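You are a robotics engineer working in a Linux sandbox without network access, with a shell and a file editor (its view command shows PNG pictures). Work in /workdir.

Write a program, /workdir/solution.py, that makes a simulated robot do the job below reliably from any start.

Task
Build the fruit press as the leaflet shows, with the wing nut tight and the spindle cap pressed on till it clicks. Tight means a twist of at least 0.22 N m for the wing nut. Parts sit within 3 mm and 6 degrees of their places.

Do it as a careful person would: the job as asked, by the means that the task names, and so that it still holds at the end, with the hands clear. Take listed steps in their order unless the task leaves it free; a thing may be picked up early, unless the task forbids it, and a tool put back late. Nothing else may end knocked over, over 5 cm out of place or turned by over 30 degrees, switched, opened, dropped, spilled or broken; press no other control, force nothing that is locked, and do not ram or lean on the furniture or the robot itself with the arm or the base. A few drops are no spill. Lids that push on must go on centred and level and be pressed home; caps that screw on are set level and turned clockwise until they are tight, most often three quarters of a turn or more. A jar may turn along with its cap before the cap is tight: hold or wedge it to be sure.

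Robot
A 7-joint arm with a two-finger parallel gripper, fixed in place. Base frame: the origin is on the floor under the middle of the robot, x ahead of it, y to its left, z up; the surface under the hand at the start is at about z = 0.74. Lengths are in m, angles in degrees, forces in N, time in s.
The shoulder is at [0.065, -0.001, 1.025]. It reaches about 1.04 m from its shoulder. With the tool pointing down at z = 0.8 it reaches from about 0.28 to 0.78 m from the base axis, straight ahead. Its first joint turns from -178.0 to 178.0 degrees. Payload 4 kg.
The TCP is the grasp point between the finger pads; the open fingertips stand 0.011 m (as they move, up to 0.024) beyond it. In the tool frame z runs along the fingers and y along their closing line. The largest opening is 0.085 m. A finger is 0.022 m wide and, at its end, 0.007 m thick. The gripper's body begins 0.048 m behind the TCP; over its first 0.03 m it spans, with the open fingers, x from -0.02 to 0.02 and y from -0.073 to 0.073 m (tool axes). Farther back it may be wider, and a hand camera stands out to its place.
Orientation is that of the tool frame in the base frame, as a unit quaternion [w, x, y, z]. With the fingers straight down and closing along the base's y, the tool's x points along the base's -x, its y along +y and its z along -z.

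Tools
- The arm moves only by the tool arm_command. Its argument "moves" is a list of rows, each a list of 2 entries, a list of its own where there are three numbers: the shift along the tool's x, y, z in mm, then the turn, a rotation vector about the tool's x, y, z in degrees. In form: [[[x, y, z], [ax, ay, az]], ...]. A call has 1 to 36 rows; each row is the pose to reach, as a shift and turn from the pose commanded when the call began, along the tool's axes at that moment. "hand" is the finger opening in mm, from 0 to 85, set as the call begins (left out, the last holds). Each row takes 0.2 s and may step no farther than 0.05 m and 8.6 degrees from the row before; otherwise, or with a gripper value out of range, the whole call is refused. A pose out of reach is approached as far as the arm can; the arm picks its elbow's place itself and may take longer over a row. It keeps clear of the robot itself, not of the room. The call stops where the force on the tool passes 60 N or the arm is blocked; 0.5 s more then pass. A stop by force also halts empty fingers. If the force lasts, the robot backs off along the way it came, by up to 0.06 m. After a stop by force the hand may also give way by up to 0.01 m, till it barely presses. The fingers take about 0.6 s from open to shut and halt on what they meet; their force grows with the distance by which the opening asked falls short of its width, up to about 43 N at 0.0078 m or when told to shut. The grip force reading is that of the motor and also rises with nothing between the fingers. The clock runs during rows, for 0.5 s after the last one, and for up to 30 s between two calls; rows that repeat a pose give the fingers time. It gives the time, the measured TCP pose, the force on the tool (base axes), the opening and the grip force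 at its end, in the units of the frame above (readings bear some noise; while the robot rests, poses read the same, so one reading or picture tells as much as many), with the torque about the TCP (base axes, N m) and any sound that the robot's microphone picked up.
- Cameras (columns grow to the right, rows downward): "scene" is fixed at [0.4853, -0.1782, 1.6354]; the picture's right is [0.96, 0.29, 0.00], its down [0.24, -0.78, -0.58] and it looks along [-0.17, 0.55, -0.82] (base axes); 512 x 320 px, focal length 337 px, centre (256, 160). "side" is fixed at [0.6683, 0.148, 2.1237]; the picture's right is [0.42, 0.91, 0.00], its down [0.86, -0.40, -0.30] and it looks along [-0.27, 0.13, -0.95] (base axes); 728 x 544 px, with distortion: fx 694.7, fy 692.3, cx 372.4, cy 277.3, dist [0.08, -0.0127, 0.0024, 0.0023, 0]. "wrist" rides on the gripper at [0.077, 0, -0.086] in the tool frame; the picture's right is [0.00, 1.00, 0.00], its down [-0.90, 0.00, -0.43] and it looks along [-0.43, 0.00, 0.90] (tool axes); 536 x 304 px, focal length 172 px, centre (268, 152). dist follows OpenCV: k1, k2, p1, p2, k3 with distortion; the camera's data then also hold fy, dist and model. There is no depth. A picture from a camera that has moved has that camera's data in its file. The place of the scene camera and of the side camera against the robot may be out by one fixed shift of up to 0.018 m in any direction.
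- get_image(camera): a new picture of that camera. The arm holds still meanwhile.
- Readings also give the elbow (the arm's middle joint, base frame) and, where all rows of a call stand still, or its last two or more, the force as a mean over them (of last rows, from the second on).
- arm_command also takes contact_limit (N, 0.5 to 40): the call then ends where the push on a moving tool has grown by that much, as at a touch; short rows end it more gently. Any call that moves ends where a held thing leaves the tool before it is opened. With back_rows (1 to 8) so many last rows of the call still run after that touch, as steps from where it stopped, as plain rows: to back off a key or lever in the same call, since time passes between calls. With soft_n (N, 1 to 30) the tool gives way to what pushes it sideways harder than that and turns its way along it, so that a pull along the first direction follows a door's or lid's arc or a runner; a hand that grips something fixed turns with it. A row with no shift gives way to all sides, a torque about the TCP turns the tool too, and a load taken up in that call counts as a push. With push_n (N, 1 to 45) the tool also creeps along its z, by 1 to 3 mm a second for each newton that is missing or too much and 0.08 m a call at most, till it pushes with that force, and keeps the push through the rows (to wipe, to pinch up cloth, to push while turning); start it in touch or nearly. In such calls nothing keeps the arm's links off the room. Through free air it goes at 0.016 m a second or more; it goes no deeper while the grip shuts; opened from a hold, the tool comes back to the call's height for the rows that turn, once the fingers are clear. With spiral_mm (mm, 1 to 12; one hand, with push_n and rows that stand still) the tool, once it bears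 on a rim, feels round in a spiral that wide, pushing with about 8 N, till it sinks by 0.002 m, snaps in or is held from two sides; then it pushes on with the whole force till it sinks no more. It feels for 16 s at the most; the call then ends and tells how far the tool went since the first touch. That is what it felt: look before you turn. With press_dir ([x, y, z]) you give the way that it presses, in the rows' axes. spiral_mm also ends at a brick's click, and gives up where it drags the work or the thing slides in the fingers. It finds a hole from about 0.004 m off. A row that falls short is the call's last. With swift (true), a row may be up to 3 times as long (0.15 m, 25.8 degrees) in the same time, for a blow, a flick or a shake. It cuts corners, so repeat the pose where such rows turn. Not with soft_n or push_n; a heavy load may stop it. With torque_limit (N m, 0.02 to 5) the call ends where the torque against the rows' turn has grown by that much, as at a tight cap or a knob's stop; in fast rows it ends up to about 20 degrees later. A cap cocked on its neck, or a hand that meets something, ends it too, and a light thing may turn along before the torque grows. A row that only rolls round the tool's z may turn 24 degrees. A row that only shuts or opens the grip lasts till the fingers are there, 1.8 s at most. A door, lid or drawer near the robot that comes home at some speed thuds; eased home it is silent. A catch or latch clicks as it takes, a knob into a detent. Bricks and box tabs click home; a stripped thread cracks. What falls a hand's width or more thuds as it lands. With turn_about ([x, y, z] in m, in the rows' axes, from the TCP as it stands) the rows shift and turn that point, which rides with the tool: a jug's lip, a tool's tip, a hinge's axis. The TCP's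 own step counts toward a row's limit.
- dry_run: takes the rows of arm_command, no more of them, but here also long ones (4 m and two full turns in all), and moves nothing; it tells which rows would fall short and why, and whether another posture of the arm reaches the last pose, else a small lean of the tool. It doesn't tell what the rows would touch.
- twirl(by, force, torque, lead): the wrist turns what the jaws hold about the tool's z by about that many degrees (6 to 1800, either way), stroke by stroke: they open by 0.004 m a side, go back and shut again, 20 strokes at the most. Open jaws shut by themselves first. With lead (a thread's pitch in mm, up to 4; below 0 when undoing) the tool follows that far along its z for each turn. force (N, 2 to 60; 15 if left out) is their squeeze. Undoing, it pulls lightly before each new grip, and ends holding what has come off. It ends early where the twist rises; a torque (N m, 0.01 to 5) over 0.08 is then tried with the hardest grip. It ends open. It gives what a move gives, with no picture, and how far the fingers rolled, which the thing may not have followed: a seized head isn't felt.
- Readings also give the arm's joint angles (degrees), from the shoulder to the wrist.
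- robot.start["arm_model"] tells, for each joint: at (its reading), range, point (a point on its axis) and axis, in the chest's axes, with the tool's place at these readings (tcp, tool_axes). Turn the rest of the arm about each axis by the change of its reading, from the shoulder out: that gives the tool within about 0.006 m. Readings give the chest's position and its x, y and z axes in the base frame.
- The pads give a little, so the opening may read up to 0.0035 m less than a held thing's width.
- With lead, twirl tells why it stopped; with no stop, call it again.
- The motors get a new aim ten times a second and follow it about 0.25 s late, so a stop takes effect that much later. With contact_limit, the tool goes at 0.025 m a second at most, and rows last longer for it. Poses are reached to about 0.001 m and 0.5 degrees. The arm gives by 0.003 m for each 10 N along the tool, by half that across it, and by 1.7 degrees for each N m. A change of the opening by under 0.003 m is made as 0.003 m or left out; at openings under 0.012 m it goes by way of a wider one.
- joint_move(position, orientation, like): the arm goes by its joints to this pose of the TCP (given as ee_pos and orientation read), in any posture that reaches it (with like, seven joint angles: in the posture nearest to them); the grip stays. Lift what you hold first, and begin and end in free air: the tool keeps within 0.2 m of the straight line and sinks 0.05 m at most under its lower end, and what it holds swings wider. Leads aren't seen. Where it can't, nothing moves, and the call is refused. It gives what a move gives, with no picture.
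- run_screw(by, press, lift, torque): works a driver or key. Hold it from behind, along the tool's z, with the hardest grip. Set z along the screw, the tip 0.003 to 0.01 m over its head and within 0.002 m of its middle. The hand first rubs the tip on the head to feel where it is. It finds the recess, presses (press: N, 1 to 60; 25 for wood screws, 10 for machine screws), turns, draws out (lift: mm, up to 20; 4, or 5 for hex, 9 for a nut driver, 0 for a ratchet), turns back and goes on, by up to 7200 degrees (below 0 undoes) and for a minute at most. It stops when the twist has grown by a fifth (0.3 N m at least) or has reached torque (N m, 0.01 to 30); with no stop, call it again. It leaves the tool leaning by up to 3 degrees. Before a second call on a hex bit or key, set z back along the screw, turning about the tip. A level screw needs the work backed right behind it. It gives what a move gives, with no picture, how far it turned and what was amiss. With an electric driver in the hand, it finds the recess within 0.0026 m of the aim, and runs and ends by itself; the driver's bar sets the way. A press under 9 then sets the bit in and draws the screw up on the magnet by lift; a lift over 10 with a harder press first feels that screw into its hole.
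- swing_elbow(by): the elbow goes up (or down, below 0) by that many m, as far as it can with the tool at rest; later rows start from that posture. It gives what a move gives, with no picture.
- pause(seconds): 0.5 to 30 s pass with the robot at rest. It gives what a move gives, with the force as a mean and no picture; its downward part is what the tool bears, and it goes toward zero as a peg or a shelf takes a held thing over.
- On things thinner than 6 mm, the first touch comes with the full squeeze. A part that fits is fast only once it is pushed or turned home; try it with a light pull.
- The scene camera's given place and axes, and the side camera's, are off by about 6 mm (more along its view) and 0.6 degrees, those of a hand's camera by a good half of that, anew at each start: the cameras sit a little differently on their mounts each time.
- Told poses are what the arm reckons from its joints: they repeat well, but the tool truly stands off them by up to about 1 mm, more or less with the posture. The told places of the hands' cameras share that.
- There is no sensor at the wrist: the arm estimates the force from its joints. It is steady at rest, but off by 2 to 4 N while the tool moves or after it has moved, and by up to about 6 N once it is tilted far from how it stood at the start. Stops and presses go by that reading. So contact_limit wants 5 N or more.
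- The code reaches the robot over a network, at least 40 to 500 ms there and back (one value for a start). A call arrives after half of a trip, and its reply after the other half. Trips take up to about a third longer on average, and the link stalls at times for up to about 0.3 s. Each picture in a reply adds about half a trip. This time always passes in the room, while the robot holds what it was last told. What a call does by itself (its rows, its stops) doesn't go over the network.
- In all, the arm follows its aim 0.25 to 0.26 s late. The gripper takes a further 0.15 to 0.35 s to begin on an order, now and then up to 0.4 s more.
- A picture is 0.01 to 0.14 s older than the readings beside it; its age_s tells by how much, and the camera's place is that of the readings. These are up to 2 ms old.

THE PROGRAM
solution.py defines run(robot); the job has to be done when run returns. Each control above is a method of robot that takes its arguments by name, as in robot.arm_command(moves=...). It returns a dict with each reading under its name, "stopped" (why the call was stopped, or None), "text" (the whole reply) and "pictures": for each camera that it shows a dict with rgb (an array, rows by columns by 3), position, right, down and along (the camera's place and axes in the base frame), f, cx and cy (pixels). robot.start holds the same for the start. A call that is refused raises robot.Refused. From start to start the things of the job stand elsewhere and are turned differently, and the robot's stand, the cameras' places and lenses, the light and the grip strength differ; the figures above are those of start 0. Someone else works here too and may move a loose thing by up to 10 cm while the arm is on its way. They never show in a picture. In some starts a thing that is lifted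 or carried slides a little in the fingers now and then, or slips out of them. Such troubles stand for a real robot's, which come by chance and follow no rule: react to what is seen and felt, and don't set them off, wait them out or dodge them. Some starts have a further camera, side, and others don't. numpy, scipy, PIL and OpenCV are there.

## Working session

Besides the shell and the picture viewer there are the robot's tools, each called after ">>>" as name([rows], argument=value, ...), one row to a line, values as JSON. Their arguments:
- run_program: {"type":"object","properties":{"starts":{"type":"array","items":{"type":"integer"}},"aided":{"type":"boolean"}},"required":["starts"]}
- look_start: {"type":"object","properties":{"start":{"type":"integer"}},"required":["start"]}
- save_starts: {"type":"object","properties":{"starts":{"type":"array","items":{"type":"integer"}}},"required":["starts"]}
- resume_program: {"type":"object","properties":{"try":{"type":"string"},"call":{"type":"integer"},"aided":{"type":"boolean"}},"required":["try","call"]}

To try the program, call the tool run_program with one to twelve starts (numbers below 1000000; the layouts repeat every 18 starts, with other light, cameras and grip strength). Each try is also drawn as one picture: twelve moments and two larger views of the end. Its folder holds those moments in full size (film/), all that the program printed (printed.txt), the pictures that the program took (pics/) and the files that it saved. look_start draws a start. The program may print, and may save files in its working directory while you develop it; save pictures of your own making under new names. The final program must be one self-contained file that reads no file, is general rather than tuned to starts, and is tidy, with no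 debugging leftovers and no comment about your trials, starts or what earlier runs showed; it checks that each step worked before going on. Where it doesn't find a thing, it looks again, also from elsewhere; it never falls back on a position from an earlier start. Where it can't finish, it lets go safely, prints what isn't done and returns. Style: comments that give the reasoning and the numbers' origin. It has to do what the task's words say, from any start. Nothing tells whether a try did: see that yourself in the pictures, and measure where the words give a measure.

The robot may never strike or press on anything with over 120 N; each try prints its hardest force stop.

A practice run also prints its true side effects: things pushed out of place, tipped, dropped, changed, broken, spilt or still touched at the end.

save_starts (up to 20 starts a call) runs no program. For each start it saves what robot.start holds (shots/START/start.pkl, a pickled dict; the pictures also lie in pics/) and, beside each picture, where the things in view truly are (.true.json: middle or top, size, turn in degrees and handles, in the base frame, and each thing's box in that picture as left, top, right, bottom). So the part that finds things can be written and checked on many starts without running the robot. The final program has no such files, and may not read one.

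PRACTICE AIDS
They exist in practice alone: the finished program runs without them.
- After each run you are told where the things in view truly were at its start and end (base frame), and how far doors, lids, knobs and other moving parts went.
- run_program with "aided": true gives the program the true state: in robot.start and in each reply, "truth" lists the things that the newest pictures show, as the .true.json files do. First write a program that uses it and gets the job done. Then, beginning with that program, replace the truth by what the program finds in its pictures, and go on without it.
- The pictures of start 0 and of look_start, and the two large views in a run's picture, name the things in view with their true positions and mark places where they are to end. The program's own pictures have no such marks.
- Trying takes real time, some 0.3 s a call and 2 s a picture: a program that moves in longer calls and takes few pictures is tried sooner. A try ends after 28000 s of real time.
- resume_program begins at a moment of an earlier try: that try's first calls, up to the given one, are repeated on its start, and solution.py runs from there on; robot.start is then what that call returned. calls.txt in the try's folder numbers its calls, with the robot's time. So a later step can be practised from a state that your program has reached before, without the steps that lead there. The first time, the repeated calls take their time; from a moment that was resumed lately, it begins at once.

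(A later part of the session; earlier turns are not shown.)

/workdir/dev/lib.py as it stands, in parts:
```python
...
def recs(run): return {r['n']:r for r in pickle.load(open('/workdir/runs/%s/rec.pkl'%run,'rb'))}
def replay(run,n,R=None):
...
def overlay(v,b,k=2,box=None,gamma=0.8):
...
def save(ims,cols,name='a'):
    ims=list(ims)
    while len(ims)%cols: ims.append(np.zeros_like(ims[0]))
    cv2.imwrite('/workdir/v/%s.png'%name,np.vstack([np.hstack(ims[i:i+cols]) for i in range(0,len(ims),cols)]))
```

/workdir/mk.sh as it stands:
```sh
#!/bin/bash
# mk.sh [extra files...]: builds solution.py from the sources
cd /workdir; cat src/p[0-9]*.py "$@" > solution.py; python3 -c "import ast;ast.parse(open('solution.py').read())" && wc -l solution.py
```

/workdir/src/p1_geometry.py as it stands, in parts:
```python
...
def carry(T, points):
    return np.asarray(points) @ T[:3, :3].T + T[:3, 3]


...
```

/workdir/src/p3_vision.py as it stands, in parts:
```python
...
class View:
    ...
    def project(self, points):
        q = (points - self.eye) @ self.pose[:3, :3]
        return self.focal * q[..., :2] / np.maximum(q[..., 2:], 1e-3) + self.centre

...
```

```bash
cd /workdir; ./mk.sh dev/hook.py; cat dev/lg.sh; cat dev/blk.py; sed -n 1,200p dev/lib.py; cat dev/e16.py
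```

```text
1953 solution.py
#!/bin/bash
# lg.sh run [pattern]: compact log
grep -v "   send" /workdir/runs/$1/log.txt | grep -E "${2:-.}" | cut -c1-${3:-190}
import sys,re
L=open('/workdir/runs/%s/log.txt'%sys.argv[1]).read().split('\n'); k=int(sys.argv[2]); pat=sys.argv[3] if len(sys.argv)>3 else '.'
idx=[i for i,l in enumerate(L) if ' PLAN ' in l]+[len(L)]
for l in L[idx[k]:idx[k+1]]:
    if re.search(pat,l):
        l=re.sub(r' d0\.\d+ j6.*j3 -?\d+','',l); l=l.replace("{'contact_limit': 9}",'CL').replace(' None ',' ').replace(', ',' ')
        print(re.sub(r' +',' ',l)[:int(sys.argv[4]) if len(sys.argv)>4 else 190])
import sys,glob,json,time,pickle,os
import numpy as np, cv2
for f in sorted(glob.glob('/workdir/src/p[0-9]*.py')): exec(compile(open(f).read(),f,'exec'),globals())
np.set_printoptions(suppress=True,linewidth=200,precision=4)
CAM_IN_TOOL=None
def loadview(f,mount=np.zeros(6),gap=0.085):
    p=json.load(open(f[:-4]+'.json')); p['rgb']=cv2.imread(f)[...,::-1].copy()
    C=shift(*p['position']); C[:3,:3]=Rotation.from_matrix(np.array([p['right'],p['down'],p['along']]).T).as_matrix()
    M=shift(0.077,0,-0.086); a=np.radians(25.6); M[:3,:3]=np.array([[0,1,0],[-np.cos(a),0,-np.sin(a)],[-np.sin(a),0,np.cos(a)]]).T
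    v=View(p,C@inv(M),gap,mount); v.name=f; return v
def truth(k):
    out={}
    for cam in('side','scene','wrist'):
        for t in json.load(open('/workdir/shots/%d/pics/000_%s.true.json'%(k%18,cam)))['things']:
            n={'press stand':'stand','drain disc':'disc','pressing plate':'plate','basket hoop':'hoop','pressing block':'block','thrust collar':'collar','oak stave':'stave'}[t['name']]
            T=shift(t['centre'][0],t['centre'][1],t['foot_top_z'][0])@spin(Z,t['yaw']+(90 if n=='stave' else 0))
            if n=='stand': T=T@shift(0,0.013,0)
            if not any(apart(T,o)<0.005 for o in out.setdefault(n,[])): out[n].append(T)
    return out
def draw(v,P,k=4,pad=12,col=(0,255,0),gamma=0.8,P2=None):
    uv=v.project(P); x0,y0=np.maximum(uv.min(0)-pad,0).astype(int); x1,y1=(uv.max(0)+pad).astype(int)
    im=cv2.resize((255*(v.rgb[y0:y1,x0:x1,::-1]/255.)**gamma).astype(np.uint8),None,fx=k,fy=k,interpolation=cv2.INTER_CUBIC)
    for u,w in (uv-[x0,y0]+.5)*k-.5: cv2.circle(im,(int(round(u)),int(round(w))),1,col,-1)
    if P2 is not None:
        for u,w in (v.project(P2)-[x0,y0]+.5)*k-.5: cv2.circle(im,(int(round(u)),int(round(w))),1,(255,0,0),-1)
    return im
def drawfit(v,shape,T,around=(),size=400,text=''):
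    P=v.edges(placed(shape,T),list(around))[0]
    if len(P)<2: return np.zeros((size,size,3),np.uint8)
    uv=v.project(P); k=size/((uv.max(0)-uv.min(0)).max()+24)
    im=draw(v,P,k); cv2.putText(im,text,(2,14),0,0.5,(255,255,0),1); return im
def sheet(ims,cols,size=400,name='a'):
    out=[]
    for im in ims:
        s=size/max(im.shape[:2])
        if abs(s-1)>0.02: im=cv2.resize(im,None,fx=s,fy=s,interpolation=cv2.INTER_AREA if s<1 else cv2.INTER_CUBIC)
        o=np.zeros((size,size,3),np.uint8); im=im[:size,:size]; o[:im.shape[0],:im.shape[1]]=im; out.append(o)
    while len(out)%cols: out.append(np.zeros_like(out[0]))
    cv2.imwrite('/workdir/v/%s.png'%name,np.vstack([np.hstack(out[i:i+cols]) for i in range(0,len(out),cols)]))
def wrist(run): return sorted(glob.glob('/workdir/runs/%s/pics/*_wrist.png'%run))
def recs(run): return {r['n']:r for r in pickle.load(open('/workdir/runs/%s/rec.pkl'%run,'rb'))}
def replay(run,n,R=None):
    R=R or recs(run); r=R[n]; f=wrist(run)[-len(R):][list(R).index(n)]
    p=json.load(open(f[:-4]+'.json')); p['rgb']=cv2.imread(f)[...,::-1].copy()
    later=[x['mount'] for x in R.values() if x['mount'].any()]
    v=View(p,r['tool'],r['gap'],later[0] if later else r['mount']); v.name=f; v.truth=r['truth']
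    b=Bench(fakearm(run,v)); b.things=[Thing(t[0],t[1]) for t in r['things']]
    for t,x in zip(b.things,r['things']):
        if x[2] is not None: t.put(x[1],b.things[x[2]])
        if x[3]: t.put(x[1],b.arm)
        if t.name=='stand': b.stand=t
    b.ground=np.vstack([carry(t[1],skin_of(t[0],0.02)) for t in next(x for x in R.values() if len(x['things'])>20)['things']]) if any(len(x['things'])>20 for x in R.values()) else b.ground
    return v,b
def fakearm(run,v=None):
    class R: Refused=Exception
    k=int(str(run).split('start')[-1])%18
    r=R(); r.start=pickle.load(open('/workdir/shots/%d/start.pkl'%k,'rb')); a=Arm(r)
    if v is not None: a.pose=a.aim=v.tool; a.gap=v.gap; a.roll=a.posture(v.tool)[2]
    return a
def overlay(v,b,k=2,box=None,gamma=0.8):
    S=b.solids()+(placed(b.held.shape,v.tool@b.held.local) if b.held else [])
    im=cv2.resize((255*(v.rgb[...,::-1]/255.)**gamma).astype(np.uint8),None,fx=k,fy=k,interpolation=cv2.INTER_CUBIC)
    for t in b.things:
        sh=placed(t.shape,v.tool@t.local if t is b.held else t.pose)
        P=v.edges(sh,S)[0]
        for u,w in (v.project(P)+.5)*k-.5: cv2.circle(im,(int(round(u)),int(round(w))),1 if k>2 else 0,(255,255,0) if t is b.held else (0,255,0),-1)
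    if box: im=im[box[1]*k:box[3]*k,box[0]*k:box[2]*k]
    return im
def save(ims,cols,name='a'):
    ims=list(ims)
    while len(ims)%cols: ims.append(np.zeros_like(ims[0]))
    cv2.imwrite('/workdir/v/%s.png'%name,np.vstack([np.hstack(ims[i:i+cols]) for i in range(0,len(ims),cols)]))


# ---- practice: drop parts on the way and take pictures of where they land
import random as _random
def _all_truth():
    t = _S["truth"] or []
    return t["things"] if isinstance(t, dict) else t
def _build(self):
    bench, arm = self.bench, self.arm
    bench.survey()
    rnd = _random.Random(int(bench.stand.pose[0, 3] * 1e4))
    late = rnd.random() < 0.5
    order = []
    for name in PARTS:
        order += list(zip(self.planner.share_out(bench.named(name), SLOTS), SLOTS)) if name == "stave" else [(bench.named(name)[0], shift(z=PARTS[name][3]))]
    drops = []
    for part, seat in order:
        p = {"stave": 0.35, "disc": 0.6 * (not late), "hoop": 1 * (not late), "plate": 1 * (not late), "block": 1 * (not late)}.get(part.name, 1)
        try:
            if rnd.random() >= p:
                hold, turned = self.take(part, seat); self.lower(part, turned); self.let_go(part, hold, turned); continue
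            hold, turned = self.take(part, seat)
            old = arm.send
            def send(rows, opening=None, **k):
                del arm.send
                n = rnd.randrange(1, len(rows))
                old(rows[:n]); old((rows + rows[-1:] * 3)[n:n + 3], hold.width + 0.03); raise Slipped
            arm.send = send
            self.lower(part, turned)
        except Slipped:
            hint = arm.pose @ part.local
            bench.held = None; bench.things.remove(part); arm.rest(); self.ascend(0.03)
            before = [(t.name, t.pose) for t in bench.things]
            point = np.r_[carry(hint, (0, 0, 0))[:2], BENCH]
            wide = bench.look_round(point, 0.24, 0.06, 0.975)
            seen = [x for r in _S["rec"][-4:] for x in ((r["truth"] or []) if not isinstance(r["truth"], dict) else r["truth"]["things"]) if x["name"].split()[-1] == part.name]
            seen = [x for x in seen if all(norm(np.array(x["centre"]) - _centre(t, t.pose)) > 0.008 for t in bench.things if t.name == part.name)
                    and all(norm(np.array(x["centre"]) - d["truth"]["centre"]) > 0.008 for d in drops if d["truth"] and d["name"] == part.name)]
            tr = min(seen, key=lambda x: norm(np.array(x["centre"]) - point)) if seen else None
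            c = np.array(tr["centre"]) if tr else point + 0.01 * Z
            close = bench.look_round(c, 0.11, 0.03, (tr["foot_top_z"][1] + 0.03) if tr else 0.86)
            drops.append(dict(name=part.name, hint=hint, wide=[v.n for v in wide], close=[v.n for v in close], truth=tr))
            say("DROP", part.name, np.round(hint[:3, 3], 3), tr and (tr["centre"], tr["tilt"], tr["foot_top_z"]))
            _pickle.dump(drops, open("drops.pkl", "wb"))
        except Stuck as e:
            say("STUCK", e)
            if bench.held:
                arm.set_fingers(0.05); bench.held = None; bench.things.remove(part); self.ascend(0.1)
Builder.build = _build
```

>>> run_program(starts=[3,12,6,10,0,14,15,17], aided=true)

```text
start 3: the program ran to its end; ended at 736 s after 360 calls; force stops 0; side effects: none; picture: runs/024_start3/film.png
truly, at the start (base frame, m): press stand middle [0.423, 0.511, 0.847], turned 21.0 degrees; drain disc middle [0.225, 0.388, 0.752], turned -50.0 degrees; pressing plate middle [0.731, 0.106, 0.782], turned 146.0 degrees; basket hoop middle [0.076, 0.741, 0.748], turned 87.0 degrees; pressing block middle [0.508, 0.357, 0.75], turned 43.0 degrees; thrust collar middle [0.382, 0.254, 0.745], turned -76.0 degrees; oak stave middle [0.256, 0.629, 0.793], turned -42.0 degrees; oak stave middle [0.617, 0.247, 0.793], turned -45.0 degrees; oak stave middle [0.168, 0.531, 0.793], turned -42.0 degrees; oak stave middle [0.524, 0.153, 0.793], turned -45.0 degrees; oak stave middle [0.648, 0.278, 0.793], turned -45.0 degrees; oak stave middle [0.197, 0.564, 0.793], turned -42.0 degrees; oak stave middle [0.555, 0.184, 0.793], turned -45.0 degrees; oak stave middle [0.108, 0.466, 0.793], turned -42.0 degrees; oak stave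 middle [0.227, 0.596, 0.793], turned -42.0 degrees; oak stave middle [0.586, 0.215, 0.793], turned -45.0 degrees
truly, at the end (base frame, m): press stand middle [0.423, 0.511, 0.847], turned 21.0 degrees; drain disc middle [0.419, 0.524, 0.794], turned -74.0 degrees; pressing plate middle [0.419, 0.524, 0.848], turned -179.0 degrees; basket hoop middle [0.419, 0.524, 0.872], turned 47.0 degrees; pressing block middle [0.42, 0.524, 0.901], turned 20.0 degrees; thrust collar middle [0.419, 0.523, 0.916], turned 42.0 degrees; oak stave middle [0.428, 0.581, 0.829], turned -9.0 degrees; oak stave middle [0.456, 0.568, 0.829], turned -41.0 degrees; oak stave middle [0.362, 0.533, 0.829], turned -99.0 degrees; oak stave middle [0.44, 0.469, 0.829], turned 21.0 degrees; oak stave middle [0.473, 0.544, 0.829], turned -69.0 degrees; oak stave middle [0.374, 0.561, 0.829], turned 51.0 degrees; oak stave middle [0.464, 0.487, 0.829], turned -129.0 degrees; oak stave middle [0.382, 0.479, 0.829], turned -39.0 degrees; oak stave middle [0.398, 0.578, 0.829], turned 21.0 degrees; oak stave middle [0.476, 0.514, 0.829], turned -99.0 degrees
The fruit press is built.
t 736

start 12: the program ran to its end; ended at 629 s after 332 calls; force stops 0; side effects: none; picture: runs/024_start12/film.png
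truly, at the start (base frame, m): press stand middle [0.326, 0.555, 0.847], turned 27.0 degrees; drain disc middle [0.146, 0.433, 0.752], turned -54.0 degrees; pressing plate middle [0.593, 0.205, 0.782], turned 137.0 degrees; basket hoop middle [0.056, 0.746, 0.748], turned -64.0 degrees; pressing block middle [0.58, 0.45, 0.75], turned -6.0 degrees; thrust collar middle [-0.002, 0.48, 0.745], turned -25.0 degrees; oak stave middle [0.201, 0.682, 0.793], turned -45.0 degrees; oak stave middle [0.49, 0.336, 0.793], turned -58.0 degrees; oak stave middle [0.108, 0.589, 0.793], turned -45.0 degrees; oak stave middle [0.378, 0.267, 0.793], turned -58.0 degrees; oak stave middle [0.528, 0.359, 0.793], turned -58.0 degrees; oak stave middle [0.139, 0.62, 0.793], turned -45.0 degrees; oak stave middle [0.415, 0.29, 0.793], turned -58.0 degrees; oak stave middle [0.046, 0.527, 0.793], turned -45.0 degrees; oak stave middle [0.17, 0.651, 0.793], turned -45.0 degrees; oak stave middle [0.453, 0.313, 0.793], turned -58.0 degrees
truly, at the end (base frame, m): press stand middle [0.326, 0.555, 0.847], turned 27.0 degrees; drain disc middle [0.321, 0.567, 0.794], turned -73.0 degrees; pressing plate middle [0.32, 0.567, 0.848], turned 163.0 degrees; basket hoop middle [0.32, 0.567, 0.872], turned -112.0 degrees; pressing block middle [0.32, 0.568, 0.901], turned 26.0 degrees; thrust collar middle [0.319, 0.567, 0.916], turned -59.0 degrees; oak stave middle [0.353, 0.615, 0.829], turned -33.0 degrees; oak stave middle [0.378, 0.563, 0.829], turned -93.0 degrees; oak stave middle [0.272, 0.599, 0.829], turned -123.0 degrees; oak stave middle [0.317, 0.509, 0.829], turned -3.0 degrees; oak stave middle [0.373, 0.592, 0.829], turned -64.0 degrees; oak stave middle [0.294, 0.619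, 0.829], turned 27.0 degrees; oak stave middle [0.346, 0.515, 0.829], turned -155.0 degrees; oak stave middle [0.268, 0.541, 0.829], turned -64.0 degrees; oak stave middle [0.324, 0.625, 0.829], turned -3.0 degrees; oak stave middle [0.369, 0.535, 0.829], turned -123.0 degrees
The fruit press is built.
t 629

start 6: the program ran to its end; ended at 690 s after 360 calls; force stops 0; side effects: none; picture: runs/024_start6/film.png
truly, at the start (base frame, m): press stand middle [0.329, 0.562, 0.847], turned -122.0 degrees; drain disc middle [0.147, 0.473, 0.752], turned -73.0 degrees; pressing plate middle [0.717, 0.301, 0.782], turned 105.0 degrees; basket hoop middle [0.052, 0.759, 0.748], turned 79.0 degrees; pressing block middle [0.489, 0.422, 0.75], turned -123.0 degrees; thrust collar middle [0.36, 0.21, 0.745], turned -136.0 degrees; oak stave middle [0.216, 0.702, 0.793], turned -43.0 degrees; oak stave middle [0.582, 0.344, 0.793], turned -57.0 degrees; oak stave middle [0.126, 0.605, 0.793], turned -43.0 degrees; oak stave middle [0.471, 0.272, 0.793], turned -57.0 degrees; oak stave middle [0.619, 0.368, 0.793], turned -57.0 degrees; oak stave middle [0.156, 0.637, 0.793], turned -43.0 degrees; oak stave middle [0.508, 0.296, 0.793], turned -57.0 degrees; oak stave middle [0.066, 0.54, 0.793], turned -43.0 degrees; oak stave middle [0.186, 0.669, 0.793], turned -43.0 degrees; oak stave middle [0.545, 0.32, 0.793], turned -57.0 degrees
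truly, at the end (base frame, m): press stand middle [0.343, 0.475, 0.847], turned -123.0 degrees; drain disc middle [0.355, 0.468, 0.794], turned -41.0 degrees; pressing plate middle [0.355, 0.468, 0.848], turned 88.0 degrees; basket hoop middle [0.355, 0.469, 0.872], turned 75.0 degrees; pressing block middle [0.355, 0.469, 0.901], turned 58.0 degrees; thrust collar middle [0.355, 0.469, 0.916], turned -107.0 degrees; oak stave middle [0.386, 0.517, 0.829], turned 147.0 degrees; oak stave middle [0.413, 0.466, 0.829], turned -93.0 degrees; oak stave middle [0.305, 0.499, 0.829], turned -122.0 degrees; oak stave middle [0.352, 0.41, 0.829], turned -3.0 degrees; oak stave middle [0.406, 0.495, 0.829], turned -62.0 degrees; oak stave middle [0.327, 0.52, 0.829], turned 27.0 degrees; oak stave middle [0.381, 0.417, 0.829], turned -152.0 degrees; oak stave middle [0.303, 0.442, 0.829], turned -62.0 degrees; oak stave middle [0.357, 0.526, 0.829], turned -3.0 degrees; oak stave middle [0.404, 0.437, 0.829], turned -122.0 degrees
The fruit press is built.
t 690

start 10: the program ran to its end; ended at 639 s after 335 calls; force stops 0; side effects: none; picture: runs/024_start10/film.png
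truly, at the start (base frame, m): press stand middle [0.424, 0.436, 0.847], turned -50.0 degrees; drain disc middle [0.2, 0.372, 0.752], turned -39.0 degrees; pressing plate middle [0.654, 0.054, 0.782], turned -43.0 degrees; basket hoop middle [0.067, 0.655, 0.748], turned -88.0 degrees; pressing block middle [0.731, 0.301, 0.75], turned 9.0 degrees; thrust collar middle [0.374, 0.144, 0.745], turned 33.0 degrees; oak stave middle [0.33, 0.66, 0.793], turned -46.0 degrees; oak stave middle [0.538, 0.318, 0.793], turned -43.0 degrees; oak stave middle [0.235, 0.568, 0.793], turned -46.0 degrees; oak stave middle [0.448, 0.222, 0.793], turned -43.0 degrees; oak stave middle [0.569, 0.35, 0.793], turned -43.0 degrees; oak stave middle [0.266, 0.599, 0.793], turned -46.0 degrees; oak stave middle [0.478, 0.254, 0.793], turned -43.0 degrees; oak stave middle [0.171, 0.507, 0.793], turned -46.0 degrees; oak stave middle [0.298, 0.629, 0.793], turned -46.0 degrees; oak stave middle [0.508, 0.286, 0.793], turned -43.0 degrees
truly, at the end (base frame, m): press stand middle [0.424, 0.436, 0.847], turned -50.0 degrees; drain disc middle [0.433, 0.445, 0.794], turned -13.0 degrees; pressing plate middle [0.434, 0.445, 0.848], turned 18.0 degrees; basket hoop middle [0.434, 0.444, 0.872], turned -138.0 degrees; pressing block middle [0.434, 0.444, 0.901], turned -49.0 degrees; thrust collar middle [0.435, 0.444, 0.916], turned 63.0 degrees; oak stave middle [0.423, 0.502, 0.829], turned -170.0 degrees; oak stave middle [0.488, 0.424, 0.829], turned -110.0 degrees; oak stave middle [0.396, 0.489, 0.829], turned 40.0 degrees; oak stave middle [0.414, 0.39, 0.829], turned -21.0 degrees; oak stave middle [0.491, 0.454, 0.829], turned -80.0 degrees; oak stave middle [0.478, 0.482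, 0.829], turned -51.0 degrees; oak stave middle [0.444, 0.387, 0.829], turned 10.0 degrees; oak stave middle [0.376, 0.435, 0.829], turned -80.0 degrees; oak stave middle [0.453, 0.499, 0.829], turned -20.0 degrees; oak stave middle [0.471, 0.4, 0.829], turned -140.0 degrees
The fruit press is built.
t 639

start 0: the program ran to its end; ended at 524 s after 225 calls; force stops 0; side effects: none; picture: runs/024_start0/film.png
truly, at the start (base frame, m): press stand middle [0.337, 0.479, 0.847], turned -45.0 degrees; drain disc middle [0.146, 0.418, 0.752], turned -35.0 degrees; pressing plate middle [0.551, 0.105, 0.782], turned -156.0 degrees; basket hoop middle [0.061, 0.736, 0.748], turned -133.0 degrees; pressing block middle [0.426, 0.34, 0.75], turned -136.0 degrees; thrust collar middle [0.205, 0.57, 0.745], turned -10.0 degrees; oak stave middle [0.22, 0.682, 0.793], turned -53.0 degrees; oak stave middle [0.491, 0.283, 0.793], turned -45.0 degrees; oak stave middle [0.115, 0.602, 0.793], turned -53.0 degrees; oak stave middle [0.397, 0.19, 0.793], turned -45.0 degrees; oak stave middle [0.522, 0.314, 0.793], turned -45.0 degrees; oak stave middle [0.15, 0.629, 0.793], turned -53.0 degrees; oak stave middle [0.428, 0.221, 0.793], turned -45.0 degrees; oak stave middle [0.045, 0.549, 0.793], turned -53.0 degrees; oak stave middle [0.185, 0.656, 0.793], turned -53.0 degrees; oak stave middle [0.459, 0.252, 0.793], turned -45.0 degrees
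truly, at the end (base frame, m): press stand middle [0.337, 0.479, 0.847], turned -45.0 degrees; drain disc middle [0.346, 0.489, 0.794], turned -79.0 degrees; pressing plate middle [0.551, 0.105, 0.782], turned -156.0 degrees; basket hoop middle [0.061, 0.736, 0.748], turned -133.0 degrees; pressing block middle [0.426, 0.34, 0.75], turned -136.0 degrees; thrust collar middle [0.205, 0.57, 0.745], turned -10.0 degrees; oak stave middle [0.387, 0.529, 0.829], turned -45.0 degrees; oak stave middle [0.403, 0.473, 0.829], turned -105.0 degrees; oak stave middle [0.305, 0.529, 0.829], turned -135.0 degrees; oak stave middle [0.332, 0.432, 0.829], turned -16.0 degrees; oak stave middle [0.402, 0.503, 0.829], turned -75.0 degrees; oak stave middle [0.331, 0.544, 0.829], turned 15.0 degrees; oak stave middle [0.362, 0.432, 0.829], turned 15.0 degrees; oak stave middle [0.29, 0.473, 0.829], turned -75.0 degrees; oak stave middle [0.361, 0.544, 0.829], turned -15.0 degrees; oak stave middle [0.387, 0.447, 0.829], turned -136.0 degrees
Stopped, as the hand cannot get at the stave.  Not fitted: stave, hoop, plate, block, collar, nut, cap
t 524

start 14: the program ran to its end; ended at 728 s after 335 calls; force stops 0; side effects: none; picture: runs/024_start14/film.png
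truly, at the start (base frame, m): press stand middle [0.399, 0.459, 0.847], turned -48.0 degrees; drain disc middle [0.223, 0.3, 0.752], turned 20.0 degrees; pressing plate middle [0.714, 0.247, 0.782], turned 172.0 degrees; basket hoop middle [0.05, 0.698, 0.748], turned -40.0 degrees; pressing block middle [0.553, 0.403, 0.75], turned 39.0 degrees; thrust collar middle [0.29, 0.55, 0.745], turned 103.0 degrees; oak stave middle [0.25, 0.619, 0.793], turned -50.0 degrees; oak stave middle [0.532, 0.27, 0.793], turned -47.0 degrees; oak stave middle [0.15, 0.534, 0.793], turned -50.0 degrees; oak stave middle [0.435, 0.181, 0.793], turned -47.0 degrees; oak stave middle [0.565, 0.3, 0.793], turned -47.0 degrees; oak stave middle [0.183, 0.562, 0.793], turned -50.0 degrees; oak stave middle [0.468, 0.211, 0.793], turned -47.0 degrees; oak stave middle [0.083, 0.477, 0.793], turned -50.0 degrees; oak stave middle [0.216, 0.591, 0.793], turned -50.0 degrees; oak stave middle [0.5, 0.241, 0.793], turned -47.0 degrees
truly, at the end (base frame, m): press stand middle [0.399, 0.459, 0.847], turned -48.0 degrees; drain disc middle [0.409, 0.467, 0.794], turned 16.0 degrees; pressing plate middle [0.408, 0.468, 0.848], turned -116.0 degrees; basket hoop middle [0.409, 0.467, 0.872], turned -58.0 degrees; pressing block middle [0.408, 0.468, 0.901], turned 12.0 degrees; thrust collar middle [0.409, 0.468, 0.916], turned 123.0 degrees; oak stave middle [0.427, 0.522, 0.829], turned -18.0 degrees; oak stave middle [0.452, 0.506, 0.829], turned -48.0 degrees; oak stave middle [0.353, 0.486, 0.829], turned -108.0 degrees; oak stave middle [0.42, 0.41, 0.829], turned 11.0 degrees; oak stave middle [0.465, 0.479, 0.829], turned -79.0 degrees; oak stave middle [0.37, 0.511, 0.829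], turned -138.0 degrees; oak stave middle [0.447, 0.424, 0.829], turned -138.0 degrees; oak stave middle [0.365, 0.429, 0.829], turned -47.0 degrees; oak stave middle [0.397, 0.524, 0.829], turned 12.0 degrees; oak stave middle [0.464, 0.449, 0.829], turned -108.0 degrees
The fruit press is built.
t 727

start 15: the program ran to its end; ended at 644 s after 262 calls; force stops 0; side effects: none; picture: runs/024_start15/film.png
truly, at the start (base frame, m): press stand middle [0.359, 0.451, 0.847], turned -46.0 degrees; drain disc middle [0.182, 0.362, 0.752], turned 55.0 degrees; pressing plate middle [0.761, 0.218, 0.782], turned -67.0 degrees; basket hoop middle [0.029, 0.69, 0.748], turned -60.0 degrees; pressing block middle [0.519, 0.384, 0.75], turned -143.0 degrees; thrust collar middle [0.321, 0.647, 0.745], turned -143.0 degrees; oak stave middle [0.227, 0.666, 0.793], turned -47.0 degrees; oak stave middle [0.518, 0.268, 0.793], turned -45.0 degrees; oak stave middle [0.131, 0.575, 0.793], turned -47.0 degrees; oak stave middle [0.425, 0.174, 0.793], turned -45.0 degrees; oak stave middle [0.549, 0.299, 0.793], turned -45.0 degrees; oak stave middle [0.163, 0.605, 0.793], turned -47.0 degrees; oak stave middle [0.456, 0.205, 0.793], turned -45.0 degrees; oak stave middle [0.066, 0.515, 0.793], turned -47.0 degrees; oak stave middle [0.195, 0.635, 0.793], turned -47.0 degrees; oak stave middle [0.487, 0.236, 0.793], turned -45.0 degrees
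truly, at the end (base frame, m): press stand middle [0.359, 0.451, 0.847], turned -46.0 degrees; drain disc middle [0.369, 0.461, 0.794], turned -23.0 degrees; pressing plate middle [0.761, 0.218, 0.782], turned -67.0 degrees; basket hoop middle [0.029, 0.69, 0.748], turned -60.0 degrees; pressing block middle [0.519, 0.384, 0.75], turned -143.0 degrees; thrust collar middle [0.321, 0.647, 0.745], turned -143.0 degrees; oak stave middle [0.41, 0.501, 0.829], turned -46.0 degrees; oak stave middle [0.425, 0.444, 0.829], turned -106.0 degrees; oak stave middle [0.329, 0.502, 0.829], turned -135.0 degrees; oak stave middle [0.352, 0.405, 0.829], turned -16.0 degrees; oak stave middle [0.425, 0.475, 0.829], turned -77.0 degrees; oak stave middle [0.355, 0.516, 0.829], turned 14.0 degrees; oak stave middle [0.383, 0.404, 0.829], turned 14.0 degrees; oak stave middle [0.312, 0.446, 0.829], turned -76.0 degrees; oak stave middle [0.385, 0.516, 0.829], turned -15.0 degrees; oak stave middle [0.409, 0.418, 0.829], turned -136.0 degrees
Stopped, as the hand cannot get at the stave.  Not fitted: stave, hoop, plate, block, collar, nut, cap
t 644

start 17: the program ran to its end; ended at 745 s after 349 calls; force stops 0; side effects: none; picture: runs/024_start17/film.png
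truly, at the start (base frame, m): press stand middle [0.375, 0.585, 0.847], turned -135.0 degrees; drain disc middle [0.258, 0.453, 0.752], turned -52.0 degrees; pressing plate middle [0.552, 0.153, 0.782], turned 63.0 degrees; basket hoop middle [0.06, 0.75, 0.748], turned 73.0 degrees; pressing block middle [0.56, 0.493, 0.75], turned 169.0 degrees; thrust collar middle [0.363, 0.392, 0.745], turned 173.0 degrees; oak stave middle [0.328, 0.769, 0.793], turned -42.0 degrees; oak stave middle [0.504, 0.377, 0.793], turned -35.0 degrees; oak stave middle [0.24, 0.671, 0.793], turned -42.0 degrees; oak stave middle [0.428, 0.269, 0.793], turned -35.0 degrees; oak stave middle [0.529, 0.413, 0.793], turned -35.0 degrees; oak stave middle [0.269, 0.704, 0.793], turned -42.0 degrees; oak stave middle [0.453, 0.305, 0.793], turned -35.0 degrees; oak stave middle [0.18, 0.606, 0.793], turned -42.0 degrees; oak stave middle [0.299, 0.736, 0.793], turned -42.0 degrees; oak stave middle [0.479, 0.341, 0.793], turned -35.0 degrees
truly, at the end (base frame, m): press stand middle [0.375, 0.585, 0.847], turned -135.0 degrees; drain disc middle [0.385, 0.576, 0.794], turned -38.0 degrees; pressing plate middle [0.385, 0.576, 0.848], turned 96.0 degrees; basket hoop middle [0.385, 0.577, 0.872], turned 41.0 degrees; pressing block middle [0.385, 0.577, 0.901], turned -137.0 degrees; thrust collar middle [0.385, 0.576, 0.916], turned -171.0 degrees; oak stave middle [0.343, 0.535, 0.829], turned -45.0 degrees; oak stave middle [0.441, 0.561, 0.829], turned -105.0 degrees; oak stave middle [0.4, 0.632, 0.829], turned -16.0 degrees; oak stave middle [0.369, 0.52, 0.829], turned -16.0 degrees; oak stave middle [0.441, 0.591, 0.829], turned -76.0 degrees; oak stave middle [0.344, 0.617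, 0.829], turned -135.0 degrees; oak stave middle [0.399, 0.52, 0.829], turned 15.0 degrees; oak stave middle [0.328, 0.562, 0.829], turned -75.0 degrees; oak stave middle [0.328, 0.591, 0.829], turned -105.0 degrees; oak stave middle [0.425, 0.535, 0.829], turned 45.0 degrees
The fruit press is built.
t 744
```

```bash
cd /workdir; for s in 0 15; do echo == $s; dev/lg.sh 024_start$s "TROUBLE|FIND|guesses|UNSEATED|WAYOUT" 220 | head -40; done; for s in 3 12 6 10 14 17; do echo == $s; dev/lg.sh 024_start$s "TROUBLE|FIND|UNSEATED|WAYOUT" 150 | head -20; done
```

```text
== 0
 86 199.9 TROUBLE Slipped a part has slipped
 87 201.3 FIND stave ... [0.3484 0.5907 0.8742] 0 
 95 217.7  guesses 0.24 [89, 91, 93, 95] [0.348 0.591 0.74 ] [(0.68, [0.309, 0.637, 0.788], 0, None), (0.68, [0.309, 0.637, 0.788], 0, None)] 11s
103 243.8  guesses 0.09 [97, 99, 101, 103] [0.309 0.637 0.788] [(0.69, [0.309, 0.637, 0.788], 0, None), (0.69, [0.309, 0.637, 0.788], 0, None)] 10s
103 243.8 FIND stave FOUND [0.3093 0.637  0.7876] 0 (None, ([0.309, 0.637, 0.787], -34.0, 0, [0.74, 0.835]))
199 435.9 FIND stave ... [0.2905 0.4733 0.8293] 0 
207 452.4  guesses 0.24 [201, 203, 205, 207] [0.291 0.473 0.74 ] [(0.42, [0.272, 0.545, 0.774], 107, None), (0.41, [0.273, 0.545, 0.776], 106, None)] 9s
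215 478.6  guesses 0.09 [209, 211, 213, 215] [0.272 0.545 0.774] [(0.37, [0.29, 0.473, 0.829], 0, 'stand'), (0.33, [0.298, 0.565, 0.773], 90, None)] 10s
223 504.2  guesses 0.09 [217, 219, 221, 223] [0.291 0.473 0.829] [(0.42, [0.318, 0.395, 0.762], 100, None), (0.42, [0.32, 0.395, 0.763], 102, None)] 9s
223 504.2 FIND stave FOUND [0.3179 0.3955 0.7623] 80 (None, ([0.332, 0.432, 0.829], -16.0, 0, [0.782, 0.877]))
223 504.2 TROUBLE Stuck the hand cannot get at the stave
== 15
180 373.9 FIND stave ... [0.3121 0.4474 0.8294] 0 
188 390.4  guesses 0.24 [182, 184, 186, 188] [0.312 0.447 0.74 ] [(0.41, [0.327, 0.368, 0.767], 102, None), (0.39, [0.328, 0.368, 0.768], 97, None)] 9s
196 415.8  guesses 0.09 [190, 192, 194, 196] [0.327 0.368 0.767] [(0.34, [0.276, 0.464, 0.765], 90, None), (0.33, [0.312, 0.447, 0.829], 0, 'stand')] 10s
204 441.0  guesses 0.09 [198, 200, 202, 204] [0.319 0.622 0.751] [(0.31, [0.329, 0.547, 0.758], 90, None), (0.3, [0.331, 0.647, 0.745], 90, None)] 11s
212 466.3  guesses 0.24 [206, 208, 210, 212] [0.372 0.447 0.74 ] [(0.43, [0.312, 0.447, 0.829], 0, 'stand'), (0.42, [0.324, 0.62, 0.751], 90, None)] 9s
220 492.1  guesses 0.09 [214, 216, 218, 220] [0.312 0.447 0.829] [(0.37, [0.312, 0.447, 0.829], 0, 'stand'), (0.37, [0.278, 0.441, 0.766], 105, None)] 9s
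228 515.9  guesses 0.09 [222, 224, 226, 228] [0.324 0.62  0.751] [(0.35, [0.325, 0.544, 0.759], 90, None), (0.33, [0.325, 0.545, 0.76], 90, None)] 10s
236 542.2  guesses 0.24 [230, 232, 234, 236] [0.564 0.205 0.74 ] [(0.32, [0.772, 0.199, 0.762], 96, None), (0.31, [0.766, 0.196, 0.759], 88, None)] 10s
244 569.0  guesses 0.09 [238, 240, 242, 244] [0.772 0.199 0.762] [(0.32, [0.775, 0.24, 0.758], 90, None), (0.31, [0.78, 0.234, 0.765], 89, None)] 12s
252 597.0  guesses 0.24 [246, 248, 250, 252] [0.424 0.424 0.74 ] [(0.51, [0.312, 0.447, 0.829], 1, 'stand'), (0.44, [0.451, 0.414, 0.772], 92, None)] 10s
260 623.9  guesses 0.09 [254, 256, 258, 260] [0.312 0.447 0.829] [(0.44, [0.347, 0.37, 0.769], 106, None), (0.43, [0.346, 0.367, 0.769], 109, None)] 10s
260 623.9 FIND stave FOUND [0.3467 0.3697 0.7689] 74 (None, ([0.352, 0.405, 0.829], -16.0, 0, [0.782, 0.877]))
260 623.9 TROUBLE Stuck the hand cannot get at the stave
== 3
232 469.2 TROUBLE Slipped a part has slipped
233 470.5 FIND collar ... [0.375  0.3999 0.8674] 0 
250 508.8 FIND collar FOUND [0.3646 0.381  0.745 ] 0 (None, ([0.365, 0.381, 0.745], -62.0, 0, [0.74, 0.75]))
== 12
== 6
== 10
== 14
309 680.2 UNSEATED nut ([0.8, 0.8, 2.9], [-0.0, 0.0, -110.1])
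== 17
 44 121.3 TROUBLE Missed the stave has moved
102 221.0 TROUBLE Missed the stave is not where it should be
103 222.7 FIND stave ... [0.5556 0.4504 0.7935] 0 
119 264.1 FIND stave FOUND [0.4034 0.2334 0.7935] 1 (None, ([0.399, 0.52, 0.829], 15.0, 0, [0.782, 0.877]))
```

```bash
cd /workdir; grep -E "^199 " runs/024_start0/log.txt | grep follow | cut -c1-150; echo; grep -E "^180 " runs/024_start15/log.txt | grep follow | cut -c1-150; for s in 3 12 6 10 14 17; do grep -B13 -m1 "PLAN hoop" runs/024_start$s/log.txt >/dev/null; n=$(grep -m1 "PLAN hoop" runs/024_start$s/log.txt | awk '{print $1}'); echo $s $(grep -E "^ *$n .*follow" runs/024_start$s/log.txt | awk '{print $7}'); done
cd dev; cat > t24.py <<'E'
from lib import *
ims=[]
for run,ns in (('024_start0',(193,195,197,199)),('024_start15',(174,176,178,180))):
    R=recs(run)
    for n in ns:
        v,b=replay(run,n,R); c=v.project(carry(b.stand.pose,0.09*Z)).astype(int)
        im=overlay(v,b,2); im=cv2.resize((255*(v.rgb[...,::-1]/255.)**0.8).astype(np.uint8),None,fx=2,fy=2,interpolation=cv2.INTER_CUBIC)
        x0=np.clip(c[0]-100,0,336); y0=np.clip(c[1]-100,0,104)
        ims.append(im[2*y0:2*y0+400,2*x0:2*x0+400])
save(ims,4)
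E
python3 t24.py
```

```text
199 435.9  follow stand True share 0.58 ([-0.1, -0.3, -0.0], [0.0, 0.0, -0.2]) [0.3467 0.488  0.8473] ([0.337, 0.479, 0.847], -45.0, 0, [0.74, 0.955])
199 435.9  follow stave True share 0.66 ([0.0, -0.5, 0.0], [-0.0, -0.0, 0.2]) [0.3051 0.4475 0.8293] ([0.29, 0.473, 0.829], -75.0, 0, [0.782, 0.877])
199 435.9  follow stave True share 0.51 ([-0.1, 0.2, 0.0], [-0.0, -0.0, 0.1]) [0.3319 0.432  0.8293] ([0.332, 0.432, 0.829], -16.0, 0, [0.782, 0.877])
199 435.9  follow stave False share 0.41 ([0.0, 0.0, 0.0], [0.0, 0.0, 0.0]) [0.3618 0.4321 0.8293] ([0.362, 0.432, 0.829], 15.0, 0, [0.782, 0.877])
199 435.9  follow stave True share 0.63 ([0.4, -0.0, 0.0], [0.0, 0.0, -0.1]) [0.3879 0.4468 0.8293] ([0.387, 0.447, 0.829], -136.0, 0, [0.782, 0.877])
199 435.9  follow stave True share 0.62 ([0.1, -0.1, 0.0], [-0.0, -0.0, 0.3]) [0.4027 0.4728 0.8293] ([0.403, 0.473, 0.829], -105.0, 0, [0.782, 0.877]
199 435.9  follow stave True share 0.66 ([-0.9, -0.1, 0.0], [0.0, -0.0, -0.1]) [0.4018 0.5025 0.8293] ([0.402, 0.503, 0.829], -75.0, 0, [0.782, 0.877]
199 435.9  follow stave False share 0.42 ([0.0, 0.0, 0.0], [0.0, 0.0, 0.0]) [0.2905 0.4733 0.8293] ([0.29, 0.473, 0.829], -75.0, 0, [0.782, 0.877])
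199 435.9  follow stave True share 0.64 ([-0.2, 0.0, 0.0], [-0.0, -0.0, 0.0]) [0.2909 0.5031 0.8293] ([0.305, 0.529, 0.829], -135.0, 0, [0.782, 0.877]
199 435.9  follow stave True share 0.63 ([0.1, -0.0, 0.0], [0.0, -0.0, -0.1]) [0.3059 0.5293 0.8293] ([0.305, 0.529, 0.829], -135.0, 0, [0.782, 0.877]
199 435.9  follow stave True share 0.62 ([-0.3, -0.3, 0.0], [0.0, 0.0, 0.1]) [0.3321 0.5439 0.8293] ([0.331, 0.544, 0.829], 15.0, 0, [0.782, 0.877])
199 435.9  follow stave True share 0.6 ([0.2, 0.0, 0.0], [0.0, 0.0, 0.2]) [0.388  0.5291 0.8293] ([0.387, 0.529, 0.829], -45.0, 0, [0.782, 0.877])
199 435.9  follow stave True share 0.62 ([0.3, -0.1, 0.0], [0.0, -0.0, 0.3]) [0.3617 0.5443 0.8293] ([0.361, 0.544, 0.829], -15.0, 0, [0.782, 0.877])

180 373.9  follow stand True share 0.57 ([-0.4, 0.2, 0.0], [-0.0, -0.0, -0.2]) [0.3686 0.461  0.8474] ([0.359, 0.451, 0.847], -46.0, 0, [0.74, 0.955])
180 373.9  follow stave True share 0.59 ([-0.4, -0.2, 0.0], [0.0, -0.0, -0.0]) [0.327  0.4212 0.8294] ([0.312, 0.446, 0.829], -76.0, 0, [0.782, 0.877]
180 373.9  follow stave True share 0.57 ([-0.2, 0.2, 0.0], [0.0, -0.0, 0.2]) [0.3525 0.4055 0.8294] ([0.352, 0.405, 0.829], -16.0, 0, [0.782, 0.877])
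180 373.9  follow stave True share 0.46 ([0.2, 0.1, 0.0], [0.0, -0.0, 0.0]) [0.3827 0.4046 0.8294] ([0.383, 0.404, 0.829], 14.0, 0, [0.782, 0.877])
180 373.9  follow stave True share 0.59 ([-0.5, 0.0, 0.0], [0.0, -0.0, -0.1]) [0.4086 0.4198 0.8294] ([0.409, 0.418, 0.829], -136.0, 0, [0.782, 0.877]
180 373.9  follow stave True share 0.52 ([0.4, 0.1, 0.0], [0.0, -0.0, 0.4]) [0.4247 0.4451 0.8294] ([0.425, 0.444, 0.829], -106.0, 0, [0.782, 0.877])
180 373.9  follow stave True share 0.66 ([-0.6, 0.1, 0.0], [0.0, 0.0, -0.1]) [0.4243 0.475  0.8295] ([0.425, 0.475, 0.829], -77.0, 0, [0.782, 0.877])
180 373.9  follow stave False share 0.43 ([-0.0, 0.0, 0.0], [0.0, 0.0, 0.0]) [0.3121 0.4474 0.8294] ([0.312, 0.446, 0.829], -76.0, 0, [0.782, 0.877])
180 373.9  follow stave True share 0.7 ([-0.4, -0.0, 0.0], [0.0, -0.0, -0.1]) [0.3133 0.4771 0.8294] ([0.329, 0.502, 0.829], -135.0, 0, [0.782, 0.877]
180 373.9  follow stave True share 0.65 ([0.6, -0.0, 0.0], [-0.0, -0.0, -0.1]) [0.328  0.5032 0.8294] ([0.329, 0.502, 0.829], -135.0, 0, [0.782, 0.877
180 373.9  follow stave True share 0.62 ([-0.7, -0.2, 0.0], [-0.0, 0.0, 0.0]) [0.3549 0.5166 0.8294] ([0.355, 0.516, 0.829], 14.0, 0, [0.782, 0.877])
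180 373.9  follow stave True share 0.6 ([0.3, -0.3, 0.0], [-0.0, -0.0, -0.1]) [0.3847 0.5169 0.8295] ([0.385, 0.516, 0.829], -15.0, 0, [0.782, 0.877])
180 373.9  follow stave True share 0.58 ([0.2, 0.1, 0.0], [0.0, 0.0, -0.1]) [0.4102 0.5016 0.8295] ([0.41, 0.501, 0.829], -46.0, 0, [0.782, 0.877])
3 0.59 0.55 0.5 0.63 0.68 0.59 0.64 0.49 0.54 0.6 0.63 0.64 0.67
12 0.57 0.59 0.55 0.57 0.62 0.54 0.69 0.5 0.58 0.58 0.64 0.67 0.65
6 0.69 0.71 0.68 0.67 0.72 0.71 0.75 0.6 0.77 0.71 0.71 0.73 0.75
10 0.68 0.71 0.67 0.75 0.69 0.67 0.8 0.68 0.76 0.76 0.75 0.74 0.72
14 0.63 0.66 0.58 0.59 0.66 0.67 0.78 0.6 0.62 0.7 0.63 0.74 0.67
17 0.65 0.59 0.74 0.7 0.71 0.68 0.73 0.6 0.67 0.66 0.7 0.75 0.73
```

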